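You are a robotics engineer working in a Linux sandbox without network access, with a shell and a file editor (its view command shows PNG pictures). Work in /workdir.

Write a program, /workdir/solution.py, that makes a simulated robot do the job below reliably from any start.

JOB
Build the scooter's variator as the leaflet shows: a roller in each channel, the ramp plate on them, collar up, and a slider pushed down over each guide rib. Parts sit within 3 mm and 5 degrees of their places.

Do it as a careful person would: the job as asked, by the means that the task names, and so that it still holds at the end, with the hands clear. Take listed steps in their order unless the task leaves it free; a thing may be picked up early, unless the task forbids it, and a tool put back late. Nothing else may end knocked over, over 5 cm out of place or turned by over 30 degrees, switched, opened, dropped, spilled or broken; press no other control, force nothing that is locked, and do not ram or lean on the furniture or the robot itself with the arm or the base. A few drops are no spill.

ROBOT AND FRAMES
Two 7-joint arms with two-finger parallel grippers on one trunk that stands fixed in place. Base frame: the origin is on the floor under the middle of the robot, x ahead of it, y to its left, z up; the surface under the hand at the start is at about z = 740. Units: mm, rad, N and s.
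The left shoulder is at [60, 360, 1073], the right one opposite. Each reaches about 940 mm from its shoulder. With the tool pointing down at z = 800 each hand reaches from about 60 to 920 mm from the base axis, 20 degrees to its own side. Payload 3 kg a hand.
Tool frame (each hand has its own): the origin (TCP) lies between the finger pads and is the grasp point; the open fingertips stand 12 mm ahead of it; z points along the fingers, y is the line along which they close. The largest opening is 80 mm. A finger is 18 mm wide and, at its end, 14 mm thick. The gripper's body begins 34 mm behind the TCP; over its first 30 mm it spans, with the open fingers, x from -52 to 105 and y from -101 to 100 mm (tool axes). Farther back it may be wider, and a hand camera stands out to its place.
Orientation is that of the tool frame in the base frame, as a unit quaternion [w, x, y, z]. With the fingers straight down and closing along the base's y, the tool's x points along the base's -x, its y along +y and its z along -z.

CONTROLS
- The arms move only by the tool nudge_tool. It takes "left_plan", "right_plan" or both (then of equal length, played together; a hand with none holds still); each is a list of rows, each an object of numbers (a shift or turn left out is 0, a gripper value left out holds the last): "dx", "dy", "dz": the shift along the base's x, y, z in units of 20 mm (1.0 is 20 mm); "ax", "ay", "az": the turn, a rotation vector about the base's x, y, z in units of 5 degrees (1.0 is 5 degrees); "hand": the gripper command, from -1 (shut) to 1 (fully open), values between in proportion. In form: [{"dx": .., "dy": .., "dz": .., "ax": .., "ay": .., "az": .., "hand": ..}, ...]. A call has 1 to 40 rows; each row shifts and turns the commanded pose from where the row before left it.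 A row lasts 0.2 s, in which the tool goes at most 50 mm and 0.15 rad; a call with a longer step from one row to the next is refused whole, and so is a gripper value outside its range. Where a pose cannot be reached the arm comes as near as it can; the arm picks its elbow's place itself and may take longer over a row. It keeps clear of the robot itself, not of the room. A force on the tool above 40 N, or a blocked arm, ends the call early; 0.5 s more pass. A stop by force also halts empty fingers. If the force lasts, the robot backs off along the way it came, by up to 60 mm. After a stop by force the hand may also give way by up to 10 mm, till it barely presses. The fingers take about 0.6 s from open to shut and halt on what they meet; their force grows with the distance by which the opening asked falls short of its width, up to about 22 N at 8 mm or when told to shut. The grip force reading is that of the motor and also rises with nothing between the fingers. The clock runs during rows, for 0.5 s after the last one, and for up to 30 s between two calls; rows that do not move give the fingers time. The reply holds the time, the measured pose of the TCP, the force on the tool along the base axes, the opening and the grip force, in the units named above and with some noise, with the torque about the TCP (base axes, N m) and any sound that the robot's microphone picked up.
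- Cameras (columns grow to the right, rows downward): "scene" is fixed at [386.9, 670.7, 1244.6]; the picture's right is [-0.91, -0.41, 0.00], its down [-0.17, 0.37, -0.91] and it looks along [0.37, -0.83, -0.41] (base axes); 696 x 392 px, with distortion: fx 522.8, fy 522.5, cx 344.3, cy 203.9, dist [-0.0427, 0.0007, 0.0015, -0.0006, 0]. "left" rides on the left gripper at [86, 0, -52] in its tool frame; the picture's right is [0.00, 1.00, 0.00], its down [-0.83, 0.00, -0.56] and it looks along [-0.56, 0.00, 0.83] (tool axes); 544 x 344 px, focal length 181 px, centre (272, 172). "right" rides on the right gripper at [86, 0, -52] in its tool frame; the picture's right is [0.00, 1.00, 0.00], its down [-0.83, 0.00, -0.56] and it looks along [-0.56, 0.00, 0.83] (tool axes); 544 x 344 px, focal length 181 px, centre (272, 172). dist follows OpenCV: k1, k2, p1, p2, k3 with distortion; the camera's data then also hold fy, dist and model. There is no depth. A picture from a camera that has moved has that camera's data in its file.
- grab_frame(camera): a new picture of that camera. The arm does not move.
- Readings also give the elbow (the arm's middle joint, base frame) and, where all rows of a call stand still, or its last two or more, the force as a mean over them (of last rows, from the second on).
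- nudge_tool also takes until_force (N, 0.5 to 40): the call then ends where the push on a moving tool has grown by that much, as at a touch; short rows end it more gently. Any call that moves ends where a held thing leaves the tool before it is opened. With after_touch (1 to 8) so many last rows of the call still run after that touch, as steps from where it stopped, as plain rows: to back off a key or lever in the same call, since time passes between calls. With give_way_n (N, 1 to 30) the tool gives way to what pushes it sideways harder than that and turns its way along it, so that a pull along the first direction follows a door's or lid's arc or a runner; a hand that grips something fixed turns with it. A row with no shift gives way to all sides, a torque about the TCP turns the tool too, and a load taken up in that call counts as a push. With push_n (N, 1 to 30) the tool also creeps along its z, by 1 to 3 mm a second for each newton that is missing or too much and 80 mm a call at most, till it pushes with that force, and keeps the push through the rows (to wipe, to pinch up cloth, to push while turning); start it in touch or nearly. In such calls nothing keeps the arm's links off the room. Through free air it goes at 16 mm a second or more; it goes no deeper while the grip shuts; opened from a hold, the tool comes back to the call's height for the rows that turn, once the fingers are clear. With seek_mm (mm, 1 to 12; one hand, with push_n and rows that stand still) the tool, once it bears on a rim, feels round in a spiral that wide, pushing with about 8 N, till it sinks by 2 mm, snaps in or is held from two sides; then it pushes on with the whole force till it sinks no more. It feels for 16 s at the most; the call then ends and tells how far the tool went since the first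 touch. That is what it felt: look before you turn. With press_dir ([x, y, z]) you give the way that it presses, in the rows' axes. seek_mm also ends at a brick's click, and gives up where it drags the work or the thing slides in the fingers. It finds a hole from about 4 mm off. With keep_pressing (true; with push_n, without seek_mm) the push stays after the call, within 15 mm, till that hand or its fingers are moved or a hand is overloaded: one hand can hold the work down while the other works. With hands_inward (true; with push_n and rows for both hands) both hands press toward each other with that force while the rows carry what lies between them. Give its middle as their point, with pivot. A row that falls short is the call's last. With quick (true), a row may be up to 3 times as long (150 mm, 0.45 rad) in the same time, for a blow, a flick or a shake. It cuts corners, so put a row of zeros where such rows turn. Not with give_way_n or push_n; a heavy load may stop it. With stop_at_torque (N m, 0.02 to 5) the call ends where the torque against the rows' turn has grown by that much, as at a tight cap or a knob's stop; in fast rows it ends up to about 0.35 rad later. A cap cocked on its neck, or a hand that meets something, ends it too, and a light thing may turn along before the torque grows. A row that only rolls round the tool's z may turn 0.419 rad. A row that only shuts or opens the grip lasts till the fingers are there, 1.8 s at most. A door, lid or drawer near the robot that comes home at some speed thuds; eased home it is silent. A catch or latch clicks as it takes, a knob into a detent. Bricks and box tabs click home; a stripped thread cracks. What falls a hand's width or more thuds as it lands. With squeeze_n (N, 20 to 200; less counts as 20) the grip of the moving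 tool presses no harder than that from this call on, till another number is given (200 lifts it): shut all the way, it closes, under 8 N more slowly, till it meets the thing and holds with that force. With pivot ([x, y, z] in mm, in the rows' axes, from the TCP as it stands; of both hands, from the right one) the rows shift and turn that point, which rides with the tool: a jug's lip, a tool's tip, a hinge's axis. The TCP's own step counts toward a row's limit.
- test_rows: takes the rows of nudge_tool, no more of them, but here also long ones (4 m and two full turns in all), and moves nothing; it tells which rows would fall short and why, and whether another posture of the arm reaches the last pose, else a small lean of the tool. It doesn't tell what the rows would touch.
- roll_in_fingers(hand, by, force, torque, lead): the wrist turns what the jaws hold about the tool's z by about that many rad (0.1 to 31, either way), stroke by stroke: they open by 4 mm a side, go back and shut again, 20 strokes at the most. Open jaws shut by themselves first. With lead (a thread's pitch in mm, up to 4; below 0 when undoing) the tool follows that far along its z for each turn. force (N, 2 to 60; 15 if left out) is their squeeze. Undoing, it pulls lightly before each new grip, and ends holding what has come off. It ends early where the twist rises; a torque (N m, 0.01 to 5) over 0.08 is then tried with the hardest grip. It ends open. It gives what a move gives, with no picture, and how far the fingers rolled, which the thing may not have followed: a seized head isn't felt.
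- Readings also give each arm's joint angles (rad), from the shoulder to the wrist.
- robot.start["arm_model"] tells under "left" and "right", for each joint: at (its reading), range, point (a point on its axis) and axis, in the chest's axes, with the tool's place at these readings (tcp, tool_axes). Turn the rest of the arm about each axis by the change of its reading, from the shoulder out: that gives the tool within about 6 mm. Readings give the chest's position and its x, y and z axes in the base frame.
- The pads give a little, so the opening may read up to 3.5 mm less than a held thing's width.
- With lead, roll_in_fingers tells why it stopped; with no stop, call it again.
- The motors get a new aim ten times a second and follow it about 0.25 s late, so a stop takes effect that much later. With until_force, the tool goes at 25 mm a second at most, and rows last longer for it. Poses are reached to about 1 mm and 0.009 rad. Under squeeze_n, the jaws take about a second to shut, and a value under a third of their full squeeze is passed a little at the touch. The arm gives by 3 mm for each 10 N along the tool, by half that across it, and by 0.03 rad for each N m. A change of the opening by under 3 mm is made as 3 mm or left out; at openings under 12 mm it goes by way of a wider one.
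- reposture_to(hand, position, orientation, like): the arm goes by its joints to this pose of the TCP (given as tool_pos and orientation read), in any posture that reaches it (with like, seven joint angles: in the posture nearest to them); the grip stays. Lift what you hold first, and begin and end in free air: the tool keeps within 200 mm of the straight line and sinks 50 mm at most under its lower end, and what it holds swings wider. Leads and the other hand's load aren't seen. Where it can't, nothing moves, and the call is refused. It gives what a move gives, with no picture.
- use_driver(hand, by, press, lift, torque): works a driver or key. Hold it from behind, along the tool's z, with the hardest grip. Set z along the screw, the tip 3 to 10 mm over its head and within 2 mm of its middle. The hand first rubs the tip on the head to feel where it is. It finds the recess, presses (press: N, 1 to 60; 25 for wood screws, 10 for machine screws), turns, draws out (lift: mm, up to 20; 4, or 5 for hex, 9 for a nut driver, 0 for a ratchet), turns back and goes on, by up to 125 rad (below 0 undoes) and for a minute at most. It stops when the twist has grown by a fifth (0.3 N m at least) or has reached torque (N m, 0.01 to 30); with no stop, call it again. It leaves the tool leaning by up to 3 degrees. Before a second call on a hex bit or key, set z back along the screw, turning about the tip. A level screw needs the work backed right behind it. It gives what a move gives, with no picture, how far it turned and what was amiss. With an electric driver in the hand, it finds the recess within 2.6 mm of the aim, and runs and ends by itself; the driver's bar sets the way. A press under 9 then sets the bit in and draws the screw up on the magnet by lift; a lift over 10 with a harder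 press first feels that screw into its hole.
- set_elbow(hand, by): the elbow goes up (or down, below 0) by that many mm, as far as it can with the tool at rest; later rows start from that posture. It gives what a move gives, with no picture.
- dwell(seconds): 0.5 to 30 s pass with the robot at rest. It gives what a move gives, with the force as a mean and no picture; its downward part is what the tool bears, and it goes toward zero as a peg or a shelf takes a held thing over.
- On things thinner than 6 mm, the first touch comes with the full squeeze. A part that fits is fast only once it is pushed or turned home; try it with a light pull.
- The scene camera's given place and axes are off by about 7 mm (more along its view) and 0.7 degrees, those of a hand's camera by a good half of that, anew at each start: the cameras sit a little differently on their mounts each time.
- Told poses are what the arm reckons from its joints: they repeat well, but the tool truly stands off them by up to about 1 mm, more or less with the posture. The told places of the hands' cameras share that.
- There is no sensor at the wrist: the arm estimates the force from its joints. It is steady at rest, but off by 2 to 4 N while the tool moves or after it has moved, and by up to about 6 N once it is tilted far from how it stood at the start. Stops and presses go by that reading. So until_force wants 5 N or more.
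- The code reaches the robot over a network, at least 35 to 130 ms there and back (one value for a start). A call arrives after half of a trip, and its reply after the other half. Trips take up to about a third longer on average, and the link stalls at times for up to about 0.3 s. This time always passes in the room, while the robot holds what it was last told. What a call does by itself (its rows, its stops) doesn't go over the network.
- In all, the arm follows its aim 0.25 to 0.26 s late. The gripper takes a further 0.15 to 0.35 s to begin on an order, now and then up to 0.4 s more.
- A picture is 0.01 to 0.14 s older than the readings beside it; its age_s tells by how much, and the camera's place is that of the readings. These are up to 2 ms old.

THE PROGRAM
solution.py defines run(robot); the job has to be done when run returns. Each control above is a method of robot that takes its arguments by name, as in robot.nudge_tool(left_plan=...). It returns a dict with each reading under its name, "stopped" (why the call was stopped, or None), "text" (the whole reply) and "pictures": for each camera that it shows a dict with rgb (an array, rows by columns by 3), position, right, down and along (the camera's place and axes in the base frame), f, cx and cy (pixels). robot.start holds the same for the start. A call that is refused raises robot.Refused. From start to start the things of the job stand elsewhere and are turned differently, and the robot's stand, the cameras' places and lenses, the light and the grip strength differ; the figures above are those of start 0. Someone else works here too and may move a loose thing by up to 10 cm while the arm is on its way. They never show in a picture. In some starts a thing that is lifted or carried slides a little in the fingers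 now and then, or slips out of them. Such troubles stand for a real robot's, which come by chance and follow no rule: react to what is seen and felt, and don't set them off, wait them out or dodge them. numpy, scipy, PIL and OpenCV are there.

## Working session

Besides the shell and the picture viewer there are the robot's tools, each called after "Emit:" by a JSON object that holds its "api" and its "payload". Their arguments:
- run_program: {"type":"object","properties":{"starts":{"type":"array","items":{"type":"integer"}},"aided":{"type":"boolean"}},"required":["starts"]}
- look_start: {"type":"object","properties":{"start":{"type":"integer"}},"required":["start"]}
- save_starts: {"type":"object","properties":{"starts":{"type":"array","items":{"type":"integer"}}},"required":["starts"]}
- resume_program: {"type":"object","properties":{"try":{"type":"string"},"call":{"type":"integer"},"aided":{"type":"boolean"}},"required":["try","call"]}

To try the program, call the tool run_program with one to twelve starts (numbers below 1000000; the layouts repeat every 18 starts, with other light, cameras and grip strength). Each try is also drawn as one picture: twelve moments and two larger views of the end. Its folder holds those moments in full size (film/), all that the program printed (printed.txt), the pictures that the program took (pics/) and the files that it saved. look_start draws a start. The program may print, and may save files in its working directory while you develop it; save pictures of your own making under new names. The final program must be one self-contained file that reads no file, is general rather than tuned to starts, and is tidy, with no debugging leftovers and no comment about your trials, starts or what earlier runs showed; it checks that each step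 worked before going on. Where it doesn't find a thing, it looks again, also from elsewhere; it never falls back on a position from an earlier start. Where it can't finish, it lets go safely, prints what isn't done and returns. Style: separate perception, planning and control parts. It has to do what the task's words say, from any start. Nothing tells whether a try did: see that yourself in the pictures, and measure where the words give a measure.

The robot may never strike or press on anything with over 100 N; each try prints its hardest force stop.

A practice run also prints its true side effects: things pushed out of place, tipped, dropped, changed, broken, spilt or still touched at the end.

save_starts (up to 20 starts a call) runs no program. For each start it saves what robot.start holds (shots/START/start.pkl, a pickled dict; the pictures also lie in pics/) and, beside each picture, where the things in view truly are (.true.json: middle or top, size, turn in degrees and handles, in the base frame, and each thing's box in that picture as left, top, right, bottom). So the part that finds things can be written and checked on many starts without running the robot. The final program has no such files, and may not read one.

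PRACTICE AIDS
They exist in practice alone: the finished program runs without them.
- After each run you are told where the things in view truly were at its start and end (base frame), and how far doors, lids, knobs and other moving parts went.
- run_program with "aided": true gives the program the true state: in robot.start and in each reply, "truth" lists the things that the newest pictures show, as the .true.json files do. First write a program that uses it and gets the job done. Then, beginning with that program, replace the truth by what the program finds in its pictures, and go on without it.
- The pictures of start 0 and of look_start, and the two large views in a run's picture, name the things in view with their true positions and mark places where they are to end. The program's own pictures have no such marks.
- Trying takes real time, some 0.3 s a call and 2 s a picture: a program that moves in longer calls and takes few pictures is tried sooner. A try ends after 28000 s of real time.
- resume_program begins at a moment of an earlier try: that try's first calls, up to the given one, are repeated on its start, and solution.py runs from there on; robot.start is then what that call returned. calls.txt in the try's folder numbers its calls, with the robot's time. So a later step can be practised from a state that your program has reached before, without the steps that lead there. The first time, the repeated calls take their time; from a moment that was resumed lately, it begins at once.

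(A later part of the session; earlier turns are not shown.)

Emit:
{"api": "run_program", "payload": {"starts": [137,142,136,135,125,126,127,128,129,130,131,132], "aided": true}}

```text
start 137: the program ran to its end; ended at 929 s after 470 calls; force stops 0; side effects: none; picture: runs/039_start137/film.png
truly, at the start (base frame, mm): roller weight middle [799.0, 155.0, 768.0], turned -90.0 degrees; roller weight middle [799.0, 100.0, 768.0], turned -90.0 degrees; roller weight middle [799.0, 45.0, 768.0], turned -90.0 degrees; roller weight middle [719.0, 155.0, 768.0], turned -90.0 degrees; roller weight middle [719.0, 100.0, 768.0], turned -90.0 degrees; roller weight middle [719.0, 45.0, 768.0], turned -90.0 degrees; ramp plate middle [804.0, -215.0, 771.0], turned -50.0 degrees; guide slider middle [628.0, -40.0, 762.0], turned 155.0 degrees; guide slider middle [860.0, -20.0, 762.0], turned -97.0 degrees; guide slider middle [639.0, -173.0, 762.0], turned -102.0 degrees; variator pulley middle [769.0, -50.0, 799.0], turned -90.0 degrees; variator board middle [744.0, -50.0, 780.0], turned -90.0 degrees
truly, at the end (base frame, mm): ramp plate middle [769.0, -50.0, 814.0], turned 29.0 degrees; guide slider middle [730.0, -50.0, 810.0], turned 179.0 degrees; guide slider middle [789.0, -17.0, 810.0], turned 60.0 degrees; guide slider middle [787.0, -83.0, 810.0], turned -61.0 degrees
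Setback: the slider is no longer where it was.
The variator is built.
calls 470 real 1349 cpu 106

start 142: the program ran to its end; ended at 726 s after 379 calls; force stops 0; side effects: none; picture: runs/039_start142/film.png
truly, at the start (base frame, mm): roller weight middle [799.0, 255.0, 768.0], turned -90.0 degrees; roller weight middle [799.0, 200.0, 768.0], turned -90.0 degrees; roller weight middle [799.0, 145.0, 768.0], turned -90.0 degrees; roller weight middle [719.0, 255.0, 768.0], turned -90.0 degrees; roller weight middle [719.0, 200.0, 768.0], turned -90.0 degrees; roller weight middle [719.0, 145.0, 768.0], turned -90.0 degrees; ramp plate middle [804.0, -115.0, 771.0], turned -50.0 degrees; guide slider middle [869.0, 41.0, 762.0], turned -125.0 degrees; guide slider middle [825.0, -207.0, 762.0], turned 69.0 degrees; guide slider middle [599.0, -55.0, 762.0], turned -27.0 degrees; variator pulley middle [769.0, 50.0, 799.0], turned -90.0 degrees; variator board middle [744.0, 50.0, 780.0], turned -90.0 degrees
truly, at the end (base frame, mm): ramp plate middle [769.0, 49.0, 814.0], turned -89.0 degrees; guide slider middle [789.0, 16.0, 810.0], turned -60.0 degrees; guide slider middle [730.0, 49.0, 810.0], turned -178.0 degrees; guide slider middle [787.0, 82.0, 810.0], turned 61.0 degrees
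The variator is built.
calls 379 real 1150 cpu 96

start 136: the program ran to its end; ended at 683 s after 347 calls; force stops 0; side effects: none; picture: runs/039_start136/film.png
truly, at the start (base frame, mm): roller weight middle [799.0, 205.0, 768.0], turned -90.0 degrees; roller weight middle [799.0, 150.0, 768.0], turned -90.0 degrees; roller weight middle [799.0, 95.0, 768.0], turned -90.0 degrees; roller weight middle [719.0, 205.0, 768.0], turned -90.0 degrees; roller weight middle [719.0, 150.0, 768.0], turned -90.0 degrees; roller weight middle [719.0, 95.0, 768.0], turned -90.0 degrees; ramp plate middle [804.0, -165.0, 771.0], turned -50.0 degrees; guide slider middle [765.0, 72.0, 762.0], turned -124.0 degrees; guide slider middle [667.0, -119.0, 762.0], turned -172.0 degrees; guide slider middle [887.0, -46.0, 762.0], turned -33.0 degrees; variator pulley middle [769.0, 0.0, 799.0], turned -90.0 degrees; variator board middle [744.0, 0.0, 780.0], turned -90.0 degrees
truly, at the end (base frame, mm): ramp plate middle [770.0, 0.0, 814.0], turned -90.0 degrees; guide slider middle [789.0, -34.0, 810.0], turned -62.0 degrees; guide slider middle [732.0, 0.0, 810.0], turned 180.0 degrees; guide slider middle [789.0, 33.0, 810.0], turned 61.0 degrees
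The variator is built.
calls 347 real 1051 cpu 90

start 135: the program ran to its end; ended at 630 s after 335 calls; force stops 0; side effects: none; picture: runs/039_start135/film.png
truly, at the start (base frame, mm): roller weight middle [799.0, 205.0, 768.0], turned -90.0 degrees; roller weight middle [799.0, 150.0, 768.0], turned -90.0 degrees; roller weight middle [799.0, 95.0, 768.0], turned -90.0 degrees; roller weight middle [719.0, 205.0, 768.0], turned -90.0 degrees; roller weight middle [719.0, 150.0, 768.0], turned -90.0 degrees; roller weight middle [719.0, 95.0, 768.0], turned -90.0 degrees; ramp plate middle [804.0, -165.0, 771.0], turned -50.0 degrees; guide slider middle [676.0, 25.0, 762.0], turned -31.0 degrees; guide slider middle [617.0, -256.0, 762.0], turned -175.0 degrees; guide slider middle [699.0, -161.0, 762.0], turned 7.0 degrees; variator pulley middle [769.0, 0.0, 799.0], turned -90.0 degrees
truly, at the end (base frame, mm): ramp plate middle [769.0, 0.0, 814.0], turned 30.0 degrees; guide slider middle [788.0, 33.0, 810.0], turned 60.0 degrees; guide slider middle [788.0, -33.0, 810.0], turned -60.0 degrees; guide slider middle [730.0, 0.0, 810.0], turned -180.0 degrees
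The variator is built.
calls 335 real 964 cpu 73

start 125: the program ran to its end; ended at 750 s after 405 calls; force stops 0; side effects: none; picture: runs/039_start125/film.png
truly, at the start (base frame, mm): roller weight middle [799.0, 155.0, 768.0], turned -90.0 degrees; roller weight middle [799.0, 100.0, 768.0], turned -90.0 degrees; roller weight middle [799.0, 45.0, 768.0], turned -90.0 degrees; roller weight middle [719.0, 155.0, 768.0], turned -90.0 degrees; roller weight middle [719.0, 100.0, 768.0], turned -90.0 degrees; roller weight middle [719.0, 45.0, 768.0], turned -90.0 degrees; ramp plate middle [804.0, -215.0, 771.0], turned -50.0 degrees; guide slider middle [601.0, -79.0, 762.0], turned 143.0 degrees; guide slider middle [639.0, -17.0, 762.0], turned 67.0 degrees; guide slider middle [586.0, 21.0, 748.0], turned 176.0 degrees; variator pulley middle [769.0, -50.0, 799.0], turned -90.0 degrees
truly, at the end (base frame, mm): ramp plate middle [769.0, -49.0, 814.0], turned 31.0 degrees; guide slider middle [731.0, -51.0, 810.0], turned -178.0 degrees; guide slider middle [788.0, -82.0, 810.0], turned -58.0 degrees; guide slider middle [788.0, -16.0, 810.0], turned 62.0 degrees
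The variator is built.
calls 405 real 1140 cpu 91

start 126: the program ran to its end; ended at 679 s after 377 calls; force stops 0; side effects: none; picture: runs/039_start126/film.png
truly, at the start (base frame, mm): roller weight middle [799.0, 155.0, 768.0], turned -90.0 degrees; roller weight middle [799.0, 100.0, 768.0], turned -90.0 degrees; roller weight middle [799.0, 45.0, 768.0], turned -90.0 degrees; roller weight middle [719.0, 155.0, 768.0], turned -90.0 degrees; roller weight middle [719.0, 100.0, 768.0], turned -90.0 degrees; roller weight middle [719.0, 45.0, 768.0], turned -90.0 degrees; ramp plate middle [804.0, -215.0, 771.0], turned -50.0 degrees; guide slider middle [762.0, 84.0, 762.0], turned 179.0 degrees; guide slider middle [860.0, -117.0, 762.0], turned 4.0 degrees; guide slider middle [620.0, -4.0, 762.0], turned -111.0 degrees
truly, at the end (base frame, mm): ramp plate middle [769.0, -50.0, 814.0], turned -88.0 degrees; guide slider middle [788.0, -16.0, 810.0], turned 62.0 degrees; guide slider middle [789.0, -82.0, 810.0], turned -58.0 degrees; guide slider middle [731.0, -51.0, 810.0], turned -178.0 degrees
The variator is built.
calls 377 real 1027 cpu 80

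start 127: the program ran to its end; ended at 925 s after 472 calls; force stops 0; side effects: none; picture: runs/039_start127/film.png
truly, at the start (base frame, mm): roller weight middle [799.0, 205.0, 768.0], turned -90.0 degrees; roller weight middle [799.0, 150.0, 768.0], turned -90.0 degrees; roller weight middle [799.0, 95.0, 768.0], turned -90.0 degrees; roller weight middle [719.0, 205.0, 768.0], turned -90.0 degrees; roller weight middle [719.0, 150.0, 768.0], turned -90.0 degrees; roller weight middle [719.0, 95.0, 768.0], turned -90.0 degrees; ramp plate middle [804.0, -165.0, 771.0], turned -50.0 degrees; guide slider middle [887.0, 160.0, 762.0], turned -137.0 degrees; guide slider middle [635.0, -151.0, 762.0], turned -41.0 degrees; guide slider middle [693.0, -251.0, 762.0], turned -14.0 degrees; variator pulley middle [769.0, 0.0, 799.0], turned -90.0 degrees
truly, at the end (base frame, mm): ramp plate middle [769.0, -1.0, 814.0], turned -91.0 degrees; guide slider middle [789.0, 31.0, 810.0], turned 59.0 degrees; guide slider middle [731.0, 0.0, 810.0], turned 179.0 degrees; guide slider middle [787.0, -33.0, 810.0], turned -61.0 degrees
Setback: the slider is no longer where it was.
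Setback: the slider did not go down its rib.
The variator is built.
calls 472 real 1474 cpu 119

start 128: the program ran to its end; ended at 616 s after 313 calls; force stops 0; side effects: none; picture: runs/039_start128/film.png
truly, at the start (base frame, mm): roller weight middle [799.0, 155.0, 768.0], turned -90.0 degrees; roller weight middle [799.0, 100.0, 768.0], turned -90.0 degrees; roller weight middle [799.0, 45.0, 768.0], turned -90.0 degrees; roller weight middle [719.0, 155.0, 768.0], turned -90.0 degrees; roller weight middle [719.0, 100.0, 768.0], turned -90.0 degrees; roller weight middle [719.0, 45.0, 768.0], turned -90.0 degrees; ramp plate middle [804.0, -215.0, 771.0], turned -50.0 degrees; guide slider middle [799.0, -318.0, 762.0], turned -16.0 degrees; guide slider middle [760.0, 112.0, 762.0], turned -16.0 degrees; guide slider middle [659.0, -213.0, 762.0], turned -144.0 degrees; variator pulley middle [769.0, -50.0, 799.0], turned -90.0 degrees; variator board middle [744.0, -50.0, 780.0], turned -90.0 degrees
truly, at the end (base frame, mm): ramp plate middle [769.0, -50.0, 814.0], turned 30.0 degrees; guide slider middle [788.0, -16.0, 810.0], turned 60.0 degrees; guide slider middle [731.0, -50.0, 810.0], turned -178.0 degrees; guide slider middle [788.0, -82.0, 810.0], turned -59.0 degrees
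The variator is built.
calls 313 real 940 cpu 78

start 129: the program ran to its end; ended at 863 s after 443 calls; force stops 0; side effects: none; picture: runs/039_start129/film.png
truly, at the start (base frame, mm): roller weight middle [799.0, 155.0, 768.0], turned -90.0 degrees; roller weight middle [799.0, 100.0, 768.0], turned -90.0 degrees; roller weight middle [799.0, 45.0, 768.0], turned -90.0 degrees; roller weight middle [719.0, 155.0, 768.0], turned -90.0 degrees; roller weight middle [719.0, 100.0, 768.0], turned -90.0 degrees; roller weight middle [719.0, 45.0, 768.0], turned -90.0 degrees; ramp plate middle [804.0, -215.0, 771.0], turned -50.0 degrees; guide slider middle [870.0, 110.0, 762.0], turned 136.0 degrees; guide slider middle [713.0, -123.0, 762.0], turned -83.0 degrees; guide slider middle [615.0, -167.0, 762.0], turned -24.0 degrees; variator pulley middle [769.0, -50.0, 799.0], turned -90.0 degrees; variator board middle [744.0, -50.0, 780.0], turned -90.0 degrees
truly, at the end (base frame, mm): ramp plate middle [769.0, -49.0, 814.0], turned 32.0 degrees; guide slider middle [731.0, -51.0, 810.0], turned -179.0 degrees; guide slider middle [789.0, -82.0, 810.0], turned -59.0 degrees; guide slider middle [788.0, -16.0, 810.0], turned 62.0 degrees
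Setback: the roller slipped out of the fingers.
The variator is built.
calls 443 real 1245 cpu 100

start 130: the program ran to its end; ended at 648 s after 359 calls; force stops 0; side effects: none; picture: runs/039_start130/film.png
truly, at the start (base frame, mm): roller weight middle [799.0, 255.0, 768.0], turned -90.0 degrees; roller weight middle [799.0, 200.0, 768.0], turned -90.0 degrees; roller weight middle [799.0, 145.0, 768.0], turned -90.0 degrees; roller weight middle [719.0, 255.0, 768.0], turned -90.0 degrees; roller weight middle [719.0, 200.0, 768.0], turned -90.0 degrees; roller weight middle [719.0, 145.0, 768.0], turned -90.0 degrees; ramp plate middle [804.0, -115.0, 771.0], turned -50.0 degrees; guide slider middle [600.0, 133.0, 762.0], turned 133.0 degrees; guide slider middle [682.0, -176.0, 762.0], turned 41.0 degrees; guide slider middle [771.0, -21.0, 762.0], turned 22.0 degrees; variator pulley middle [769.0, 50.0, 799.0], turned -90.0 degrees; variator board middle [744.0, 50.0, 780.0], turned -90.0 degrees
truly, at the end (base frame, mm): ramp plate middle [769.0, 49.0, 814.0], turned -89.0 degrees; guide slider middle [787.0, 82.0, 810.0], turned 61.0 degrees; guide slider middle [730.0, 49.0, 810.0], turned -179.0 degrees; guide slider middle [789.0, 16.0, 810.0], turned -59.0 degrees
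The variator is built.
calls 359 real 1013 cpu 82

start 131: the program ran to its end; ended at 674 s after 365 calls; force stops 0; side effects: none; picture: runs/039_start131/film.png
truly, at the start (base frame, mm): roller weight middle [799.0, 255.0, 768.0], turned -90.0 degrees; roller weight middle [799.0, 200.0, 768.0], turned -90.0 degrees; roller weight middle [799.0, 145.0, 768.0], turned -90.0 degrees; roller weight middle [719.0, 255.0, 768.0], turned -90.0 degrees; roller weight middle [719.0, 200.0, 768.0], turned -90.0 degrees; roller weight middle [719.0, 145.0, 768.0], turned -90.0 degrees; ramp plate middle [804.0, -115.0, 771.0], turned -50.0 degrees; guide slider middle [618.0, -189.0, 762.0], turned 178.0 degrees; guide slider middle [636.0, 212.0, 762.0], turned 104.0 degrees; guide slider middle [760.0, -248.0, 746.0], turned 123.0 degrees; variator pulley middle [769.0, 50.0, 799.0], turned -90.0 degrees
truly, at the end (base frame, mm): ramp plate middle [769.0, 49.0, 814.0], turned -90.0 degrees; guide slider middle [730.0, 49.0, 810.0], turned -180.0 degrees; guide slider middle [788.0, 82.0, 810.0], turned 62.0 degrees; guide slider middle [789.0, 16.0, 810.0], turned -59.0 degrees
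The variator is built.
calls 365 real 1041 cpu 86

start 132: the program ran to its end; ended at 734 s after 391 calls; force stops 0; side effects: none; picture: runs/039_start132/film.png
truly, at the start (base frame, mm): roller weight middle [799.0, 155.0, 768.0], turned -90.0 degrees; roller weight middle [799.0, 100.0, 768.0], turned -90.0 degrees; roller weight middle [799.0, 45.0, 768.0], turned -90.0 degrees; roller weight middle [719.0, 155.0, 768.0], turned -90.0 degrees; roller weight middle [719.0, 100.0, 768.0], turned -90.0 degrees; roller weight middle [719.0, 45.0, 768.0], turned -90.0 degrees; ramp plate middle [804.0, -215.0, 771.0], turned -50.0 degrees; guide slider middle [691.0, -53.0, 762.0], turned 130.0 degrees; guide slider middle [621.0, 117.0, 762.0], turned -10.0 degrees; guide slider middle [619.0, -312.0, 762.0], turned -130.0 degrees; variator pulley middle [769.0, -50.0, 799.0], turned -90.0 degrees; variator board middle [744.0, -50.0, 780.0], turned -90.0 degrees
truly, at the end (base frame, mm): ramp plate middle [769.0, -50.0, 814.0], turned -90.0 degrees; guide slider middle [788.0, -17.0, 810.0], turned 60.0 degrees; guide slider middle [730.0, -50.0, 810.0], turned -180.0 degrees; guide slider middle [788.0, -83.0, 810.0], turned -60.0 degrees
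The variator is built.
calls 391 real 1101 cpu 93
```

```bash
cd /workdir; ls; cat build.sh; wc -l src/*; ls dev | head -100
```

```text
__pycache__
build.sh
dev
pics
runs
shots
solution.py
src
start0
#!/bin/bash
cd /workdir
if [ "$1" = final ]; then cat src/[0-8]*.py > solution.py
elif [ "$1" = drop ]; then cat src/[0-8]*.py dev/hook.py dev/hook2.py dev/hook3.py > solution.py; echo "$2" >> solution.py
else cat src/[0-8]*.py dev/hook.py dev/hook2.py > solution.py; echo "$1" >> solution.py; fi
python -m py_compile solution.py && wc -l solution.py
    85 src/00_head.py
   252 src/10_shapes.py
   204 src/20_vision.py
   124 src/30_finding.py
   395 src/40_scene.py
   245 src/50_planning.py
   314 src/55_routes.py
   128 src/70_control.py
   312 src/80_job.py
  2059 total
ba.py
ba2.py
base.py
chk.py
e.py
e1.py
e10.py
e2.py
e3.py
e4.py
e5.py
e6.py
e7.py
e8.py
e9.py
efit.py
ev.sh
final_v1.py
fitf.py
fitf2.py
fitp.py
fitp2.py
fitq.py
fits.py
geo.py
hook.py
hook2.py
hook3.py
lib.py
mont.py
pul.pkl
pul2.pkl
rect.py
sub.py
sum.sh
t.py
t10.py
t11.py
t12.py
t13.py
t14.py
t15.py
t16.py
t17.py
t18.py
t2.py
t20.py
t21.py
t22.py
t23.py
t24.py
t25.py
t26.py
t27.py
t28.py
t29.py
t3.py
t30.py
t31.py
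t32.py
t33.py
t34.py
t35.py
t36.py
t37.py
t38.py
t39.py
t4.py
t40.py
t41.py
t5.py
t50.py
t51.py
t52.py
t53.py
t54.py
t55.py
t56.py
t57.py
t58.py
t59.py
t6.py
t60.py
t61.py
t62.py
t63.py
t64.py
t65.py
t66.pkl
t66.py
t67.py
t68.py
t69.py
t7.py
t70.py
t71.py
t72.py
t73.py
t74.py
t75.py
```

```bash
cd /workdir; cat dev/ev.sh; cat dev/sum.sh; dev/ev.sh 039_start127 200 | tail -60
```

```text
#!/bin/bash
# events of one run
grep "^plan_leg\|^!!\|^refit_pulley\|^work_down\|stopped\|^find_fallen\|^confirm\|^grip\|^refine.*False" /workdir/runs/$1/trace.txt | sed 's/plan_leg === //; s/-0\.0/0/g; s/, 0\.0/, 0/g; s/aside 0 //; s/way \[[-0. ]*\]//; s/the force on the tool changed by as much as was asked//' | cut -c1-${2:-200}
#!/bin/bash
# very short trace of a run
for d in /workdir/runs/$1*; do echo "## $d"; cat $d/printed.txt | cut -c1-200; grep "^plan_leg\|^!!\|^\*\*\|^work_down\|^find_fallen\|^refine.*False\|^refit_pulley False\|^confirm False\|stopped" $d/trace.txt | grep -v "^!! assemble" | sed 's/plan_leg === //; s/-0\.0/0/g; s/, 0\.0/, 0/g; s/aside 0 //; s/way \[[-0. ]*\]//; s/the force on the tool changed by as much as was asked//' | cut -c1-${2:-190}; done
grip found ([798.8, 148.9, 768.8], [89.1, 0, 0]) held ([5.2, 0, 15.3], [0.0, 0, 180.0]) plan [5.0, 0, 15.0] 
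refit_pulley True ([769.1, -0.7, 755.3], [59.9, 0, 0]) sup 0.57 
roller left w14 from ([799.4, 204.3, 769.3], [91.1, 0, 0]) seat 0 cost 9.5 lean 0->-0 target [769.  27. 806.]  (1.5s)
confirm True x1 ([798.8, 204.2, 769.2], [90.0, 0, 0]) sup 0.75 
grip found ([798.8, 204.2, 769.2], [90.0, 0, 0]) held ([5.0, 0, 14.8], [0.0, 0, 180.0]) plan [5.0, 0, 15.0] 
refit_pulley True ([769.2, -1.0, 755.6], [59.9, 0, 0]) sup 0.61 (1.6s)
roller left w14 from ([719.3, 204.4, 768.9], [87.8, 0, 0]) seat 2 cost 9.4 lean -0->-0 target [745. -15. 806.]  
confirm True x1 ([719.7, 204.3, 769.1], [92.3, 0, 0]) sup 0.87 
grip found ([719.7, 204.3, 769.1], [92.3, 0, 0]) held ([-4.5, 0, 15.2], [180.0, 0, 180.0]) plan [-5.0, 0, 15.0] 
refit_pulley True ([769.1, -0.6, 755.5], [59.9, 0, 0]) sup 0.49 
roller left w14 from ([718.7, 93.8, 768.6], [89.6, 0, 0]) seat 1 cost 9.2 lean -0->0 target [745.  13. 806.]  
confirm True x1 ([719.0, 93.7, 768.6], [89.6, 0, 0]) sup 0.70 
grip found ([719.0, 93.7, 768.6], [89.6, 0, 0]) held ([5.2, 0, 15.0], [0.0, 0, 180.0]) plan [5.0, 0, 15.0] 
refit_pulley True ([769.3, -0.6, 755.3], [59.8, 0, 0]) sup 0.62 
refit_pulley True ([769.1, -0.8, 755.0], [59.9, 0, 0]) sup 0.65 (2.9s)
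plate right w28 from ([803.4, -165.2, 763.8], [100.0, 0, 0]) seat 0 cost 5.3 lean 6->6 target [769.  -1. 808.]  
confirm True x1 ([803.5, -165.2, 763.8], [99.8, 0, 0]) sup 0.73 
grip found ([803.5, -165.2, 763.8], [99.8, 0, 0]) held ([1.0, 0, 18.1], [45.2, 4.2, -175.7]) plan [1.0, 0, 17.9] 
refit_pulley True ([768.6, -0.2, 754.0], [60.1, 0, 0]) sup 0.59 
  #204 t370.6 r n13 d[0.0, 0, -8.0]  {'until_force': 6} -> [768.6, -0.6, 824.6] F[-1.1, -0.7, 0.8] gap 26.9 20.7 j3 0.3 stopped in row 12 (right hand):  
work_down True [-0.5 -0.  -0. ] 
refit_pulley True ([768.2, -0.2, 753.8], [59.9, 0, 0]) sup 0.65 (3.6s)
slider right w17 from ([692.4, -250.7, 762.9], [-14.3, 0, 0]) seat 2 cost 5.7 lean 0->0 target [787. -33. 810.]  
confirm True x1 ([693.1, -250.9, 763.1], [-14.6, 0, 0]) sup 0.65 
grip found ([693.1, -250.9, 763.1], [-14.6, 0, 0]) held ([0.3, 0, 12.7], [0.0, 0, 180.0]) plan [0, 0, 13.0] 
refit_pulley True ([768.0, 0.2, 753.0], [60.3, 0, 0]) sup 0.67 (1.7s)
work_down True [-0.5  0.4  0.8] 
slider left w17 from ([634.7, -150.4, 762.8], [-40.9, 0, 0]) seat 1 cost 5.0 lean 0->-0 target [730.   0. 809.]  
confirm True x2 ([635.3, -150.9, 763.5], [-41.5, 0, 0]) sup 0.42 
confirm True x1 ([635.1, -150.9, 763.6], [-41.3, 0, 0]) sup 0.71 
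grip found ([635.1, -150.9, 763.6], [-41.3, 0, 0]) held ([-0.1, 0, 12.5], [180.0, 0, 180.0]) plan [0, 0, 13.0] 
refit_pulley True ([768.7, -0.2, 754.8], [59.9, 0, 0]) sup 0.63 (2.0s)
work_down True [ 0.5  0.4 -0.4] 
slider left w12 from ([887.3, 159.6, 764.7], [-138.6, 0, 0]) seat None cost 15.2 lean 30->30 target [616.  -0. 763.]  (6.0s)
confirm False x1 ([887.3, 159.6, 764.7], [-138.6, 0, 0]) sup 0.07 
!! assemble the slider is no longer where it was
refit_pulley True ([769.1, -0.8, 754.9], [59.5, 0, 0]) sup 0.65 (4.2s)
slider left w17 from ([825.9, 102.4, 761.3], [-139.5, -90.0, 0]) seat None cost 30.4 lean -15->-15 target [616.  -0. 760.]  (6.3s)
confirm True x1 ([826.0, 102.6, 761.4], [-139.4, -90.0, 0]) sup 0.39 
grip found ([826.0, 102.6, 761.4], [-139.4, -90.0, 0]) held ([-7.8, 0, 10.1], [0.0, 75.0, 0]) plan [-8.1, 0, 10.4] 
slider right w17 from ([615.8, -0.9, 761.3], [0.1, -90.0, 0]) seat None cost 21.6 lean 45->-45 target [616.  -0. 763.]  (6.0s)
confirm True x2 ([615.3, -0.5, 760.1], [-12.3, -90.0, 12.6]) sup 0.69 
confirm True x1 ([614.9, -0.6, 760.2], [0.7, -90.0, 0]) sup 0.79 
grip found ([614.9, -0.6, 760.2], [0.7, -90.0, 0]) held ([0.6, 0, 11.1], [180.0, 45.0, 180.0]) plan [1.0, 0, 11.8] 
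slider left w17 from ([616.5, -1.5, 762.6], [120.1, 0, 0]) seat 0 cost 6.6 lean -7->-8 target [788.  32. 811.]  
confirm True x2 ([616.9, -1.9, 763.3], [119.8, 0, 0]) sup 0.65 
confirm True x1 ([616.8, -2.0, 763.4], [119.2, 0, 0]) sup 0.66 
grip found ([616.8, -2.0, 763.4], [119.2, 0, 0]) held ([-0.9, 0, 14.2], [0.0, -7.5, 180.0]) plan [-0.6, 0, 14.2] 
refit_pulley True ([768.6, -1.6, 753.5], [59.6, 0, 0]) sup 0.64 (1.9s)
work_down False [ 0.2 -0.2  1.4] 
!! assemble the slider did not go down its rib
refit_pulley True ([769.0, -1.4, 754.7], [59.6, 0, 0]) sup 0.58 (2.1s)
refit_pulley True ([769.0, -0.9, 754.6], [59.2, 0, 0]) sup 0.59 (3.7s)
slider left w17 from ([616.6, -0.9, 762.7], [119.8, 0, 0]) seat 0 cost 6.6 lean -8->-8 target [789.  32. 811.]  
confirm True x2 ([617.0, -1.3, 763.4], [119.9, 0, 0]) sup 0.69 
confirm True x1 ([617.1, -1.4, 763.6], [120.0, 0, 0]) sup 0.67 
grip found ([617.1, -1.4, 763.6], [120.0, 0, 0]) held ([-0.7, 0, 14.4], [0.0, -7.5, 180.0]) plan [-0.6, 0, 14.2] 
refit_pulley True ([768.5, -1.5, 754.2], [59.1, 0, 0]) sup 0.62 (2.1s)
work_down True [ 0.5 -0.7  0.8] 
refit_pulley True ([768.9, -1.2, 755.0], [58.6, 0, 0]) sup 0.59 (4.0s)
```

```bash
cd /workdir; cat src/00_head.py src/10_shapes.py
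```

```text
"""Builds a scooter's variator: six rollers, the ramp plate and three guide sliders.

The file has five parts: the shapes of things, perception, planning, control, and the job.
Lengths are in mm and angles in degrees; a pose is a 4 x 4 matrix in the robot's base frame.
"""
import contextlib
import functools
import itertools
from dataclasses import dataclass

import cv2
import numpy as np
from scipy.optimize import linear_sum_assignment
from scipy.spatial import ConvexHull
from scipy.spatial.transform import Rotation

SIDES = ("left", "right")
UP = np.array([0.0, 0.0, 1.0])


class Setback(Exception):
    """A step did not work; the job takes stock and tries again."""


def turn(axis, degrees):
    """The pose that turns about "x", "y" or "z"."""
    out = np.eye(4)
    out[:3, :3] = Rotation.from_euler(axis, degrees, degrees=True).as_matrix()
    return out


def shift(x=0.0, y=0.0, z=0.0):
    out = np.eye(4)
    out[:3, 3] = x, y, z
    return out


def inverse(pose):
    out = np.zeros_like(pose)
    out[..., :3, :3] = np.swapaxes(pose[..., :3, :3], -1, -2)
    out[..., :3, 3] = -np.einsum("...ji,...j->...i", pose[..., :3, :3], pose[..., :3, 3])
    out[..., 3, 3] = 1
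    return out


def apply(pose, points):
    return np.asarray(points, float) @ pose[:3, :3].T + pose[:3, 3]


def moved_to(pose, position):
    out = pose.copy()
    out[:3, 3] = position
    return out


def twisted(pose, rotation_vector):
    """The pose turned about its own origin by a rotation vector (rad, base axes)."""
    out = pose.copy()
    out[:3, :3] = Rotation.from_rotvec(rotation_vector).as_matrix() @ pose[:3, :3]
    return out


def rotation_between(start, end):
    return Rotation.from_matrix(end[:3, :3] @ start[:3, :3].T).as_rotvec()


def unit(vectors):
    return vectors / (np.linalg.norm(vectors, axis=-1, keepdims=True) + 1e-12)


def angle_between(a, b):
    return np.degrees(np.arccos(np.clip(unit(a) @ unit(b), -1, 1)))


def yaw_of(pose):
    return np.degrees(np.arctan2(pose[1, 0], pose[0, 0]))


def wrapped(angle, period=360.0):
    return (angle + period / 2) % period - period / 2


def apart(a, b):
    """The level distance between two points."""
    return float(np.hypot(a[0] - b[0], a[1] - b[1]))


# --------------------------------------------------------------------------------------
# Shapes
# --------------------------------------------------------------------------------------

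def ring_points(radius, z, count=24, start=0.0, end=360.0):
    angles = np.radians(np.linspace(start, end, count, endpoint=end - start < 360))
    return np.stack([radius * np.cos(angles), radius * np.sin(angles), np.full(count, z)], 1)


def box_corners(xs, ys, zs):
    return np.array(list(itertools.product(xs, ys, zs)), float)


def ball_around(points):
    middle = (points.min(0) + points.max(0)) / 2
    return np.append(middle, np.sqrt(np.sum((points - middle) ** 2, 1).max()))


class Shape:
    """A thing's edges, as sample points with directions, and its bulk, as convex solids."""

    def __init__(self, spacing):
        self.spacing = spacing
        self.points, self.directions, self.lengths = np.zeros((0, 3)), np.zeros((0, 3)), np.zeros(0)
        self.corners, self.planes, self.balls = [], [], np.zeros((0, 4))

    def _add(self, points, directions, lengths):
        self.points = np.vstack([self.points, points])
        self.directions = np.vstack([self.directions, directions])
        self.lengths = np.append(self.lengths, np.broadcast_to(lengths, len(points)))

    def add_lines(self, *corners, at=np.eye(4)):
        corners = apply(at, corners)
        for a, b in zip(corners, corners[1:]):
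            length = np.linalg.norm(b - a)
            count = max(1, round(length / self.spacing))
            self._add(a + np.outer((np.arange(count) + 0.7) / (count + 0.4), b - a),
                      np.tile(unit(b - a), (count, 1)), length / count)

    def add_arc(self, radius, z, start=0.0, end=360.0, at=np.eye(4)):
        length = radius * np.radians(end - start)
        points = ring_points(radius, z, max(3, round(length / self.spacing)), start, end)
        self._add(apply(at, points), unit(np.cross(UP, points)) @ at[:3, :3].T, length / len(points))

    def add_solid(self, corners, at=np.eye(4)):
        corners = apply(at, corners)
        self.corners.append(corners)
        self.planes.append(np.unique(np.round(ConvexHull(corners).equations, 5), axis=0))
        self.balls = np.vstack([self.balls, ball_around(corners)])

    def add_cylinder(self, radius, bottom, top, at=np.eye(4)):
        self.add_solid(np.vstack([ring_points(radius, bottom), ring_points(radius, top)]), at)

    def add_shape(self, other, at=np.eye(4)):
        self._add(apply(at, other.points), other.directions @ at[:3, :3].T, other.lengths)
        for corners in other.corners:
            self.add_solid(corners, at)

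    def edges(self, eye):
        return self.points, self.directions, self.lengths

    def blocks(self, points, eye, skin=0.25):
        """Which lines of sight, from the eye to these points, pass through the bulk."""
        blocked = np.zeros(len(points), bool)
        ball = ball_around(points)
        sight, offsets = eye - ball[:3], self.balls[:, :3] - ball[:3]
        offsets = offsets - np.outer(np.clip(offsets @ sight / (sight @ sight), 0, 1), sight)
        for planes in itertools.compress(self.planes, np.hypot.reduce(offsets, 1) < self.balls[:, 3] + ball[3] + 1):
            depth = points @ planes[:, :3].T + planes[:, 3] + skin
            slope = (eye - points) @ planes[:, :3].T + 1e-9
            crossing = -depth / slope
            blocked |= np.where(slope < 0, crossing, 0).max(1) < np.where(slope > 0, crossing, 1).min(1)
        return blocked


class RollerShape(Shape):
    """A cylinder along y, whose outline depends on where it is seen from."""

    def __init__(self):
        super().__init__(1.8)
        lying = turn("x", 90)
        for s in (-1, 1):
            self.add_arc(ROLLER_RADIUS - 0.2, s * (ROLLER_LENGTH / 2 - 0.3), at=lying)
            self.add_arc(ROLLER_CORE, s * (ROLLER_LENGTH / 2 - 0.1), at=lying)
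        self.add_cylinder(ROLLER_RADIUS - 0.2, 0.2 - ROLLER_LENGTH / 2, ROLLER_LENGTH / 2 - 0.2, lying)

    def edges(self, eye):
        flank = np.arctan2(eye[2], eye[0]) + np.array([-1, 1]) * np.arccos(
            min(1.0, ROLLER_RADIUS / (np.hypot(eye[0], eye[2]) + 1e-6)))
        points = [(ROLLER_RADIUS * np.cos(a), y, ROLLER_RADIUS * np.sin(a))
                  for a in flank for y in np.linspace(-5.4, 5.4, 7)]
        return (np.vstack([self.points, points]), np.vstack([self.directions, [(0, 1, 0)] * 14]),
                np.append(self.lengths, [2.0] * 14))


# The pulley's origin is on its axis, level with the board; its ribs are at 0, 120 and 240 degrees.
CHANNEL_FLOOR, CHANNEL_TOP, CHANNEL_HALF_WIDTH = 34.7, 43.55, 7.7
HUB_TOP, RIM_TOP, POST_TOP, RIB_TOP = 49.4, 55.0, 66.0, 67.0
PULLEY_RADIUS, RIM_INSIDE, RIM_OUTSIDE, PEDESTAL_RADIUS = 54.2, 46.1, 50.05, 37.0
EAVES_HEIGHT, EAVES_SLOPE = 32.8, 0.25      # the pulley's underside is a cone, which overhangs its pedestal
ROLLER_RADIUS, ROLLER_LENGTH, ROLLER_CORE = 9.0, 14.0, 6.6
PLATE_RADIUS, PLATE_THICKNESS, COLLAR_RADIUS, COLLAR_BORE, COLLAR_TOP = 45.1, 3.0, 14.05, 7.5, 14.6
BOARD_SIZE, BOARD_THICKNESS = (540.0, 300.0), 14.0
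CRADLE_HEIGHT, PLATE_STAND_HEIGHT = 14.0, 10.0
PLATE_SEAT = CHANNEL_FLOOR + 2 * ROLLER_RADIUS
ROLLER_SEATS = [turn("z", a) @ shift(26.4, 0, CHANNEL_FLOOR + ROLLER_RADIUS) for a in range(30, 360, 60)]
SLIDER_SEATS = [turn("z", a) @ shift(38.3, 0, PLATE_SEAT + PLATE_THICKNESS) for a in (0, 120, 240)]


def pulley_shape(covered):
    """Once the plate covers the pulley, its bright edge outdoes the rim's inner one and serves in its stead."""
    shape = Shape(3.0)
    for radius, z in ((RIM_OUTSIDE, RIM_TOP), (PULLEY_RADIUS, EAVES_HEIGHT), (16.9, HUB_TOP), (12.75, HUB_TOP),
                      (5.0, POST_TOP), (7.0, POST_TOP - 2.1)):
        shape.add_arc(radius, z)
    if covered:
        shape.add_shape(PLATE, shift(z=PLATE_SEAT))
    else:
        shape.add_arc(RIM_INSIDE, RIM_TOP)
    shape.add_solid(np.vstack([ring_points(RIM_OUTSIDE, CHANNEL_FLOOR), ring_points(PULLEY_RADIUS, EAVES_HEIGHT),
                               ring_points(15, EAVES_HEIGHT - EAVES_SLOPE * (PULLEY_RADIUS - 15))]))
    shape.add_cylinder(16.9, 24, HUB_TOP)
    shape.add_shape(PEDESTAL)
    shape.add_solid(np.vstack([ring_points(7, 40), ring_points(7, POST_TOP - 2.1), ring_points(5, POST_TOP)]))
    for start in range(0, 360, 15):
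        shape.add_solid(np.vstack([ring_points(r, z, 2, start - 1, start + 16)
                                   for r in (RIM_INSIDE + 0.3, RIM_OUTSIDE) for z in (33, RIM_TOP)]))
    for angle in range(30, 360, 60):
        at, half = turn("z", angle), CHANNEL_HALF_WIDTH
        for y in (-half, half):
            shape.add_lines((17, y, CHANNEL_TOP), (38, y, CHANNEL_TOP), at=at)
            shape.add_lines((17, y, CHANNEL_FLOOR), (30.15, y, CHANNEL_FLOOR), (45.5, y, 47.6), at=at)
        shape.add_lines((30.15, -half, CHANNEL_FLOOR), (30.15, half, CHANNEL_FLOOR), at=at)
        shape.add_arc(RIM_INSIDE, 48.0, angle - 7, angle + 7)
        shape.add_arc(RIM_INSIDE, CHANNEL_TOP, angle + 13, angle + 47)
        shape.add_solid(box_corners((30.15, 46), (-half, half), [CHANNEL_FLOOR]).tolist()
                        + [(46, -half, 48), (46, half, 48)], at)
        shape.add_solid([(x, y, z) for x, y in ((2 * half, 0), (45.7, -17.5), (45.7, 17.5))
                         for z in (33, CHANNEL_TOP)], turn("z", angle + 30))
    for angle in (0, 120, 240):
        at = turn("z", angle)
        for s in (-1, 1):
            shape.add_lines((39.1, 2.05 * s, CHANNEL_TOP), (39.1, 2.05 * s, 61.5), (39.1, 0.68 * s, RIB_TOP),
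                            (47.1, 0.68 * s, RIB_TOP), (47.1, 2.05 * s, 61.5), (47.1, 2.05 * s, RIM_TOP), at=at)
        shape.add_solid(np.vstack([box_corners((39.1, 47.1), (-2.05, 2.05), (40, 61.5)),
                                   box_corners((39.1, 47.1), (-0.68, 0.68), [RIB_TOP])]), at)
    return shape


def pedestal_shape():
    shape = Shape(3.0)
    shape.add_cylinder(PEDESTAL_RADIUS, 0, 8)
    shape.add_cylinder(15, 8, 24)
    return shape


def plate_shape():
    """The origin is in the middle of the underside; the notches are at 0, 120 and 240 degrees."""
    shape, top = Shape(2.0), PLATE_THICKNESS
    for radius, z in ((COLLAR_RADIUS, COLLAR_TOP), (COLLAR_BORE, COLLAR_TOP), (COLLAR_RADIUS, 4.4)):
        shape.add_arc(radius, z)
    shape.add_cylinder(COLLAR_RADIUS, 0, COLLAR_TOP)
    for angle in (0, 120, 240):
        at = turn("z", angle)
        shape.add_arc(PLATE_RADIUS, top, angle + 11, angle + 109)
        shape.add_lines((44.4, -6.65, top), (33.45, -6.65, top), (33.45, 6.65, top), (44.4, 6.65, top), at=at)
        shape.add_solid(box_corners((0, 33.45), (-7.5, 7.5), (0, top)), at)
        shape.add_solid(np.vstack([np.vstack([ring_points(PLATE_RADIUS, z, 12, 8.5, 111.5), (3.84, 6.65, z)])
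                                   for z in (0, top)]), at)
    return shape


def slider_shape():
    """The origin is in the middle; the wide head is up and the slot opens toward x."""
    def outline(back, half, z):
        return [(back, -half, z), (6, -half, z), (6, -2.5, z), (0.2, -2.5, z),
                (0.2, 2.5, z), (6, 2.5, z), (6, half, z), (back, half, z), (back, -half, z)]

    shape = Shape(1.5)
    top, neck = outline(-6, 8.45, 8.5), outline(-6, 8.45, -0.1)
    foot, ankle, sole = outline(-4, 6, -0.1), outline(-4, 6, -6.1), outline(-2.5, 4.3, -8.5)
    shape.add_lines(*top)
    shape.add_lines(*sole)
    shape.add_lines(neck[6], neck[7], neck[0], neck[1])
    for i in (1, 6):
        shape.add_lines(neck[i], foot[i])
    for i in (0, 1, 6, 7):
        shape.add_lines(top[i], neck[i])
        shape.add_lines(foot[i], ankle[i], sole[i])
    for i in (2, 3, 4, 5):
        shape.add_lines(top[i], sole[i])
    for i, s in ((3, -1), (4, 1)):
        shape.add_lines(top[i], (0.2, 8.45 * s, 8.5), (0.2, 8.45 * s, -0.1))
    shape.add_solid(box_corners((-6, 0.2), (-8.45, 8.45), (-0.1, 8.5)))
    shape.add_solid(np.vstack([box_corners((-4, 0.2), (-6, 6), (-6.1, 8)),
                               box_corners((-2.5, 0.2), (-4.3, 4.3), [-8.5])]))
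    for s in (-1, 1):
        shape.add_solid(box_corners((-6, 6), (2.5 * s, 8.45 * s), (-0.1, 8.5)))
        shape.add_solid(np.vstack([box_corners((-4, 6), (2.5 * s, 6 * s), (-6.1, 8)),
                                   box_corners((-2.5, 6), (2.5 * s, 4.3 * s), [-8.5])]))
    return shape


def board_shape():
    """The origin is in the middle of the top face, which carries three pegs."""
    shape, (x, y) = Shape(10.0), np.array(BOARD_SIZE) / 2
    shape.add_lines((-x, -y, 0), (x, -y, 0), (x, y, 0), (-x, y, 0), (-x, -y, 0))
    shape.add_solid(box_corners((-x, x), (-y, y), (-BOARD_THICKNESS, 0)))
    for at in (shift(105, -61.2) @ turn("z", 90), shift(164, -65), shift(211, -65)):
        shape.add_solid(box_corners((-4.2, 4.2), (-2, 2), (0, 9)), at)
    return shape


def cradle_shape():
    """The block that a roller rests on, in the frame of that roller."""
    shape = Shape(2.0)
    shape.add_solid(box_corners((-9.8, 9.8), (-6, 6), (-CRADLE_HEIGHT, -6)))
    return shape


FINGER_LINES = (((8.3, 0.5, 9.5), (8.3, 13.5, 9.71)), ((8.5, 14.45, 9.0), (8.7, 14.53, -5.5)),
                ((8.5, 9.6, 9.0), (8.7, 9.44, -5.4)), ((-8.7, 0.4, -5.65), (-8.7, 8.5, -6.08)),
                ((8.9, 15.51, -6.12), (10.4, 25.48, -23.32), (10.4, 25.23, -33.7)),
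                ((-8.7, 7.83, -6.2), (-10.2, 16.57, -21.14), (-10.4, 11.7, -24.4), (-10.4, 11.7, -28.5)),
                ((8.9, 8.05, -6.43), (10.4, 17.46, -23.07)),
                ((10.4, 16.5, -23.35), (10.4, 11.6, -23.3), (10.4, 11.43, -33.7)))


def finger_shape(gap):
    """Both fingers, in the tool frame."""
    shape = Shape(2.0)
    for s in (-1, 1):
        at = shift(y=s * gap / 2) @ np.diag([1.0, s, 1, 1])
        for line in FINGER_LINES:
            shape.add_lines(*line, at=at)
        shape.add_solid(np.vstack([box_corners((-8.8, 8.8), (0, 14.6), (-6, 9.5)),
                                   box_corners((-6, 6), (0, 14.6), [12])]), at)
        shape.add_solid(np.vstack([box_corners((-9, 9), (8, 15.5), [-6]),
                                   box_corners((-10.5, 10.5), (11.5, 25.5), (-23, -40))]), at)
    return shape


BOARD, CRADLE, PEDESTAL = board_shape(), cradle_shape(), pedestal_shape()
PLATE, ROLLER, SLIDER = plate_shape(), RollerShape(), slider_shape()
PULLEY, COVERED_PULLEY = pulley_shape(covered=False), pulley_shape(covered=True)

# The ways a part can rest on a level surface: its turn, and the height of its origin.
SLIDER_RESTS = [shift(z=8.5), shift(z=6) @ turn("y", -90), shift(z=6) @ turn("y", 90),
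                shift(z=8.5) @ turn("x", 90), shift(z=8.5) @ turn("x", -90), shift(z=8.5) @ turn("x", 180)]
ROLLER_RESTS = [shift(z=ROLLER_RADIUS), shift(z=ROLLER_LENGTH / 2) @ turn("x", 90)]
```

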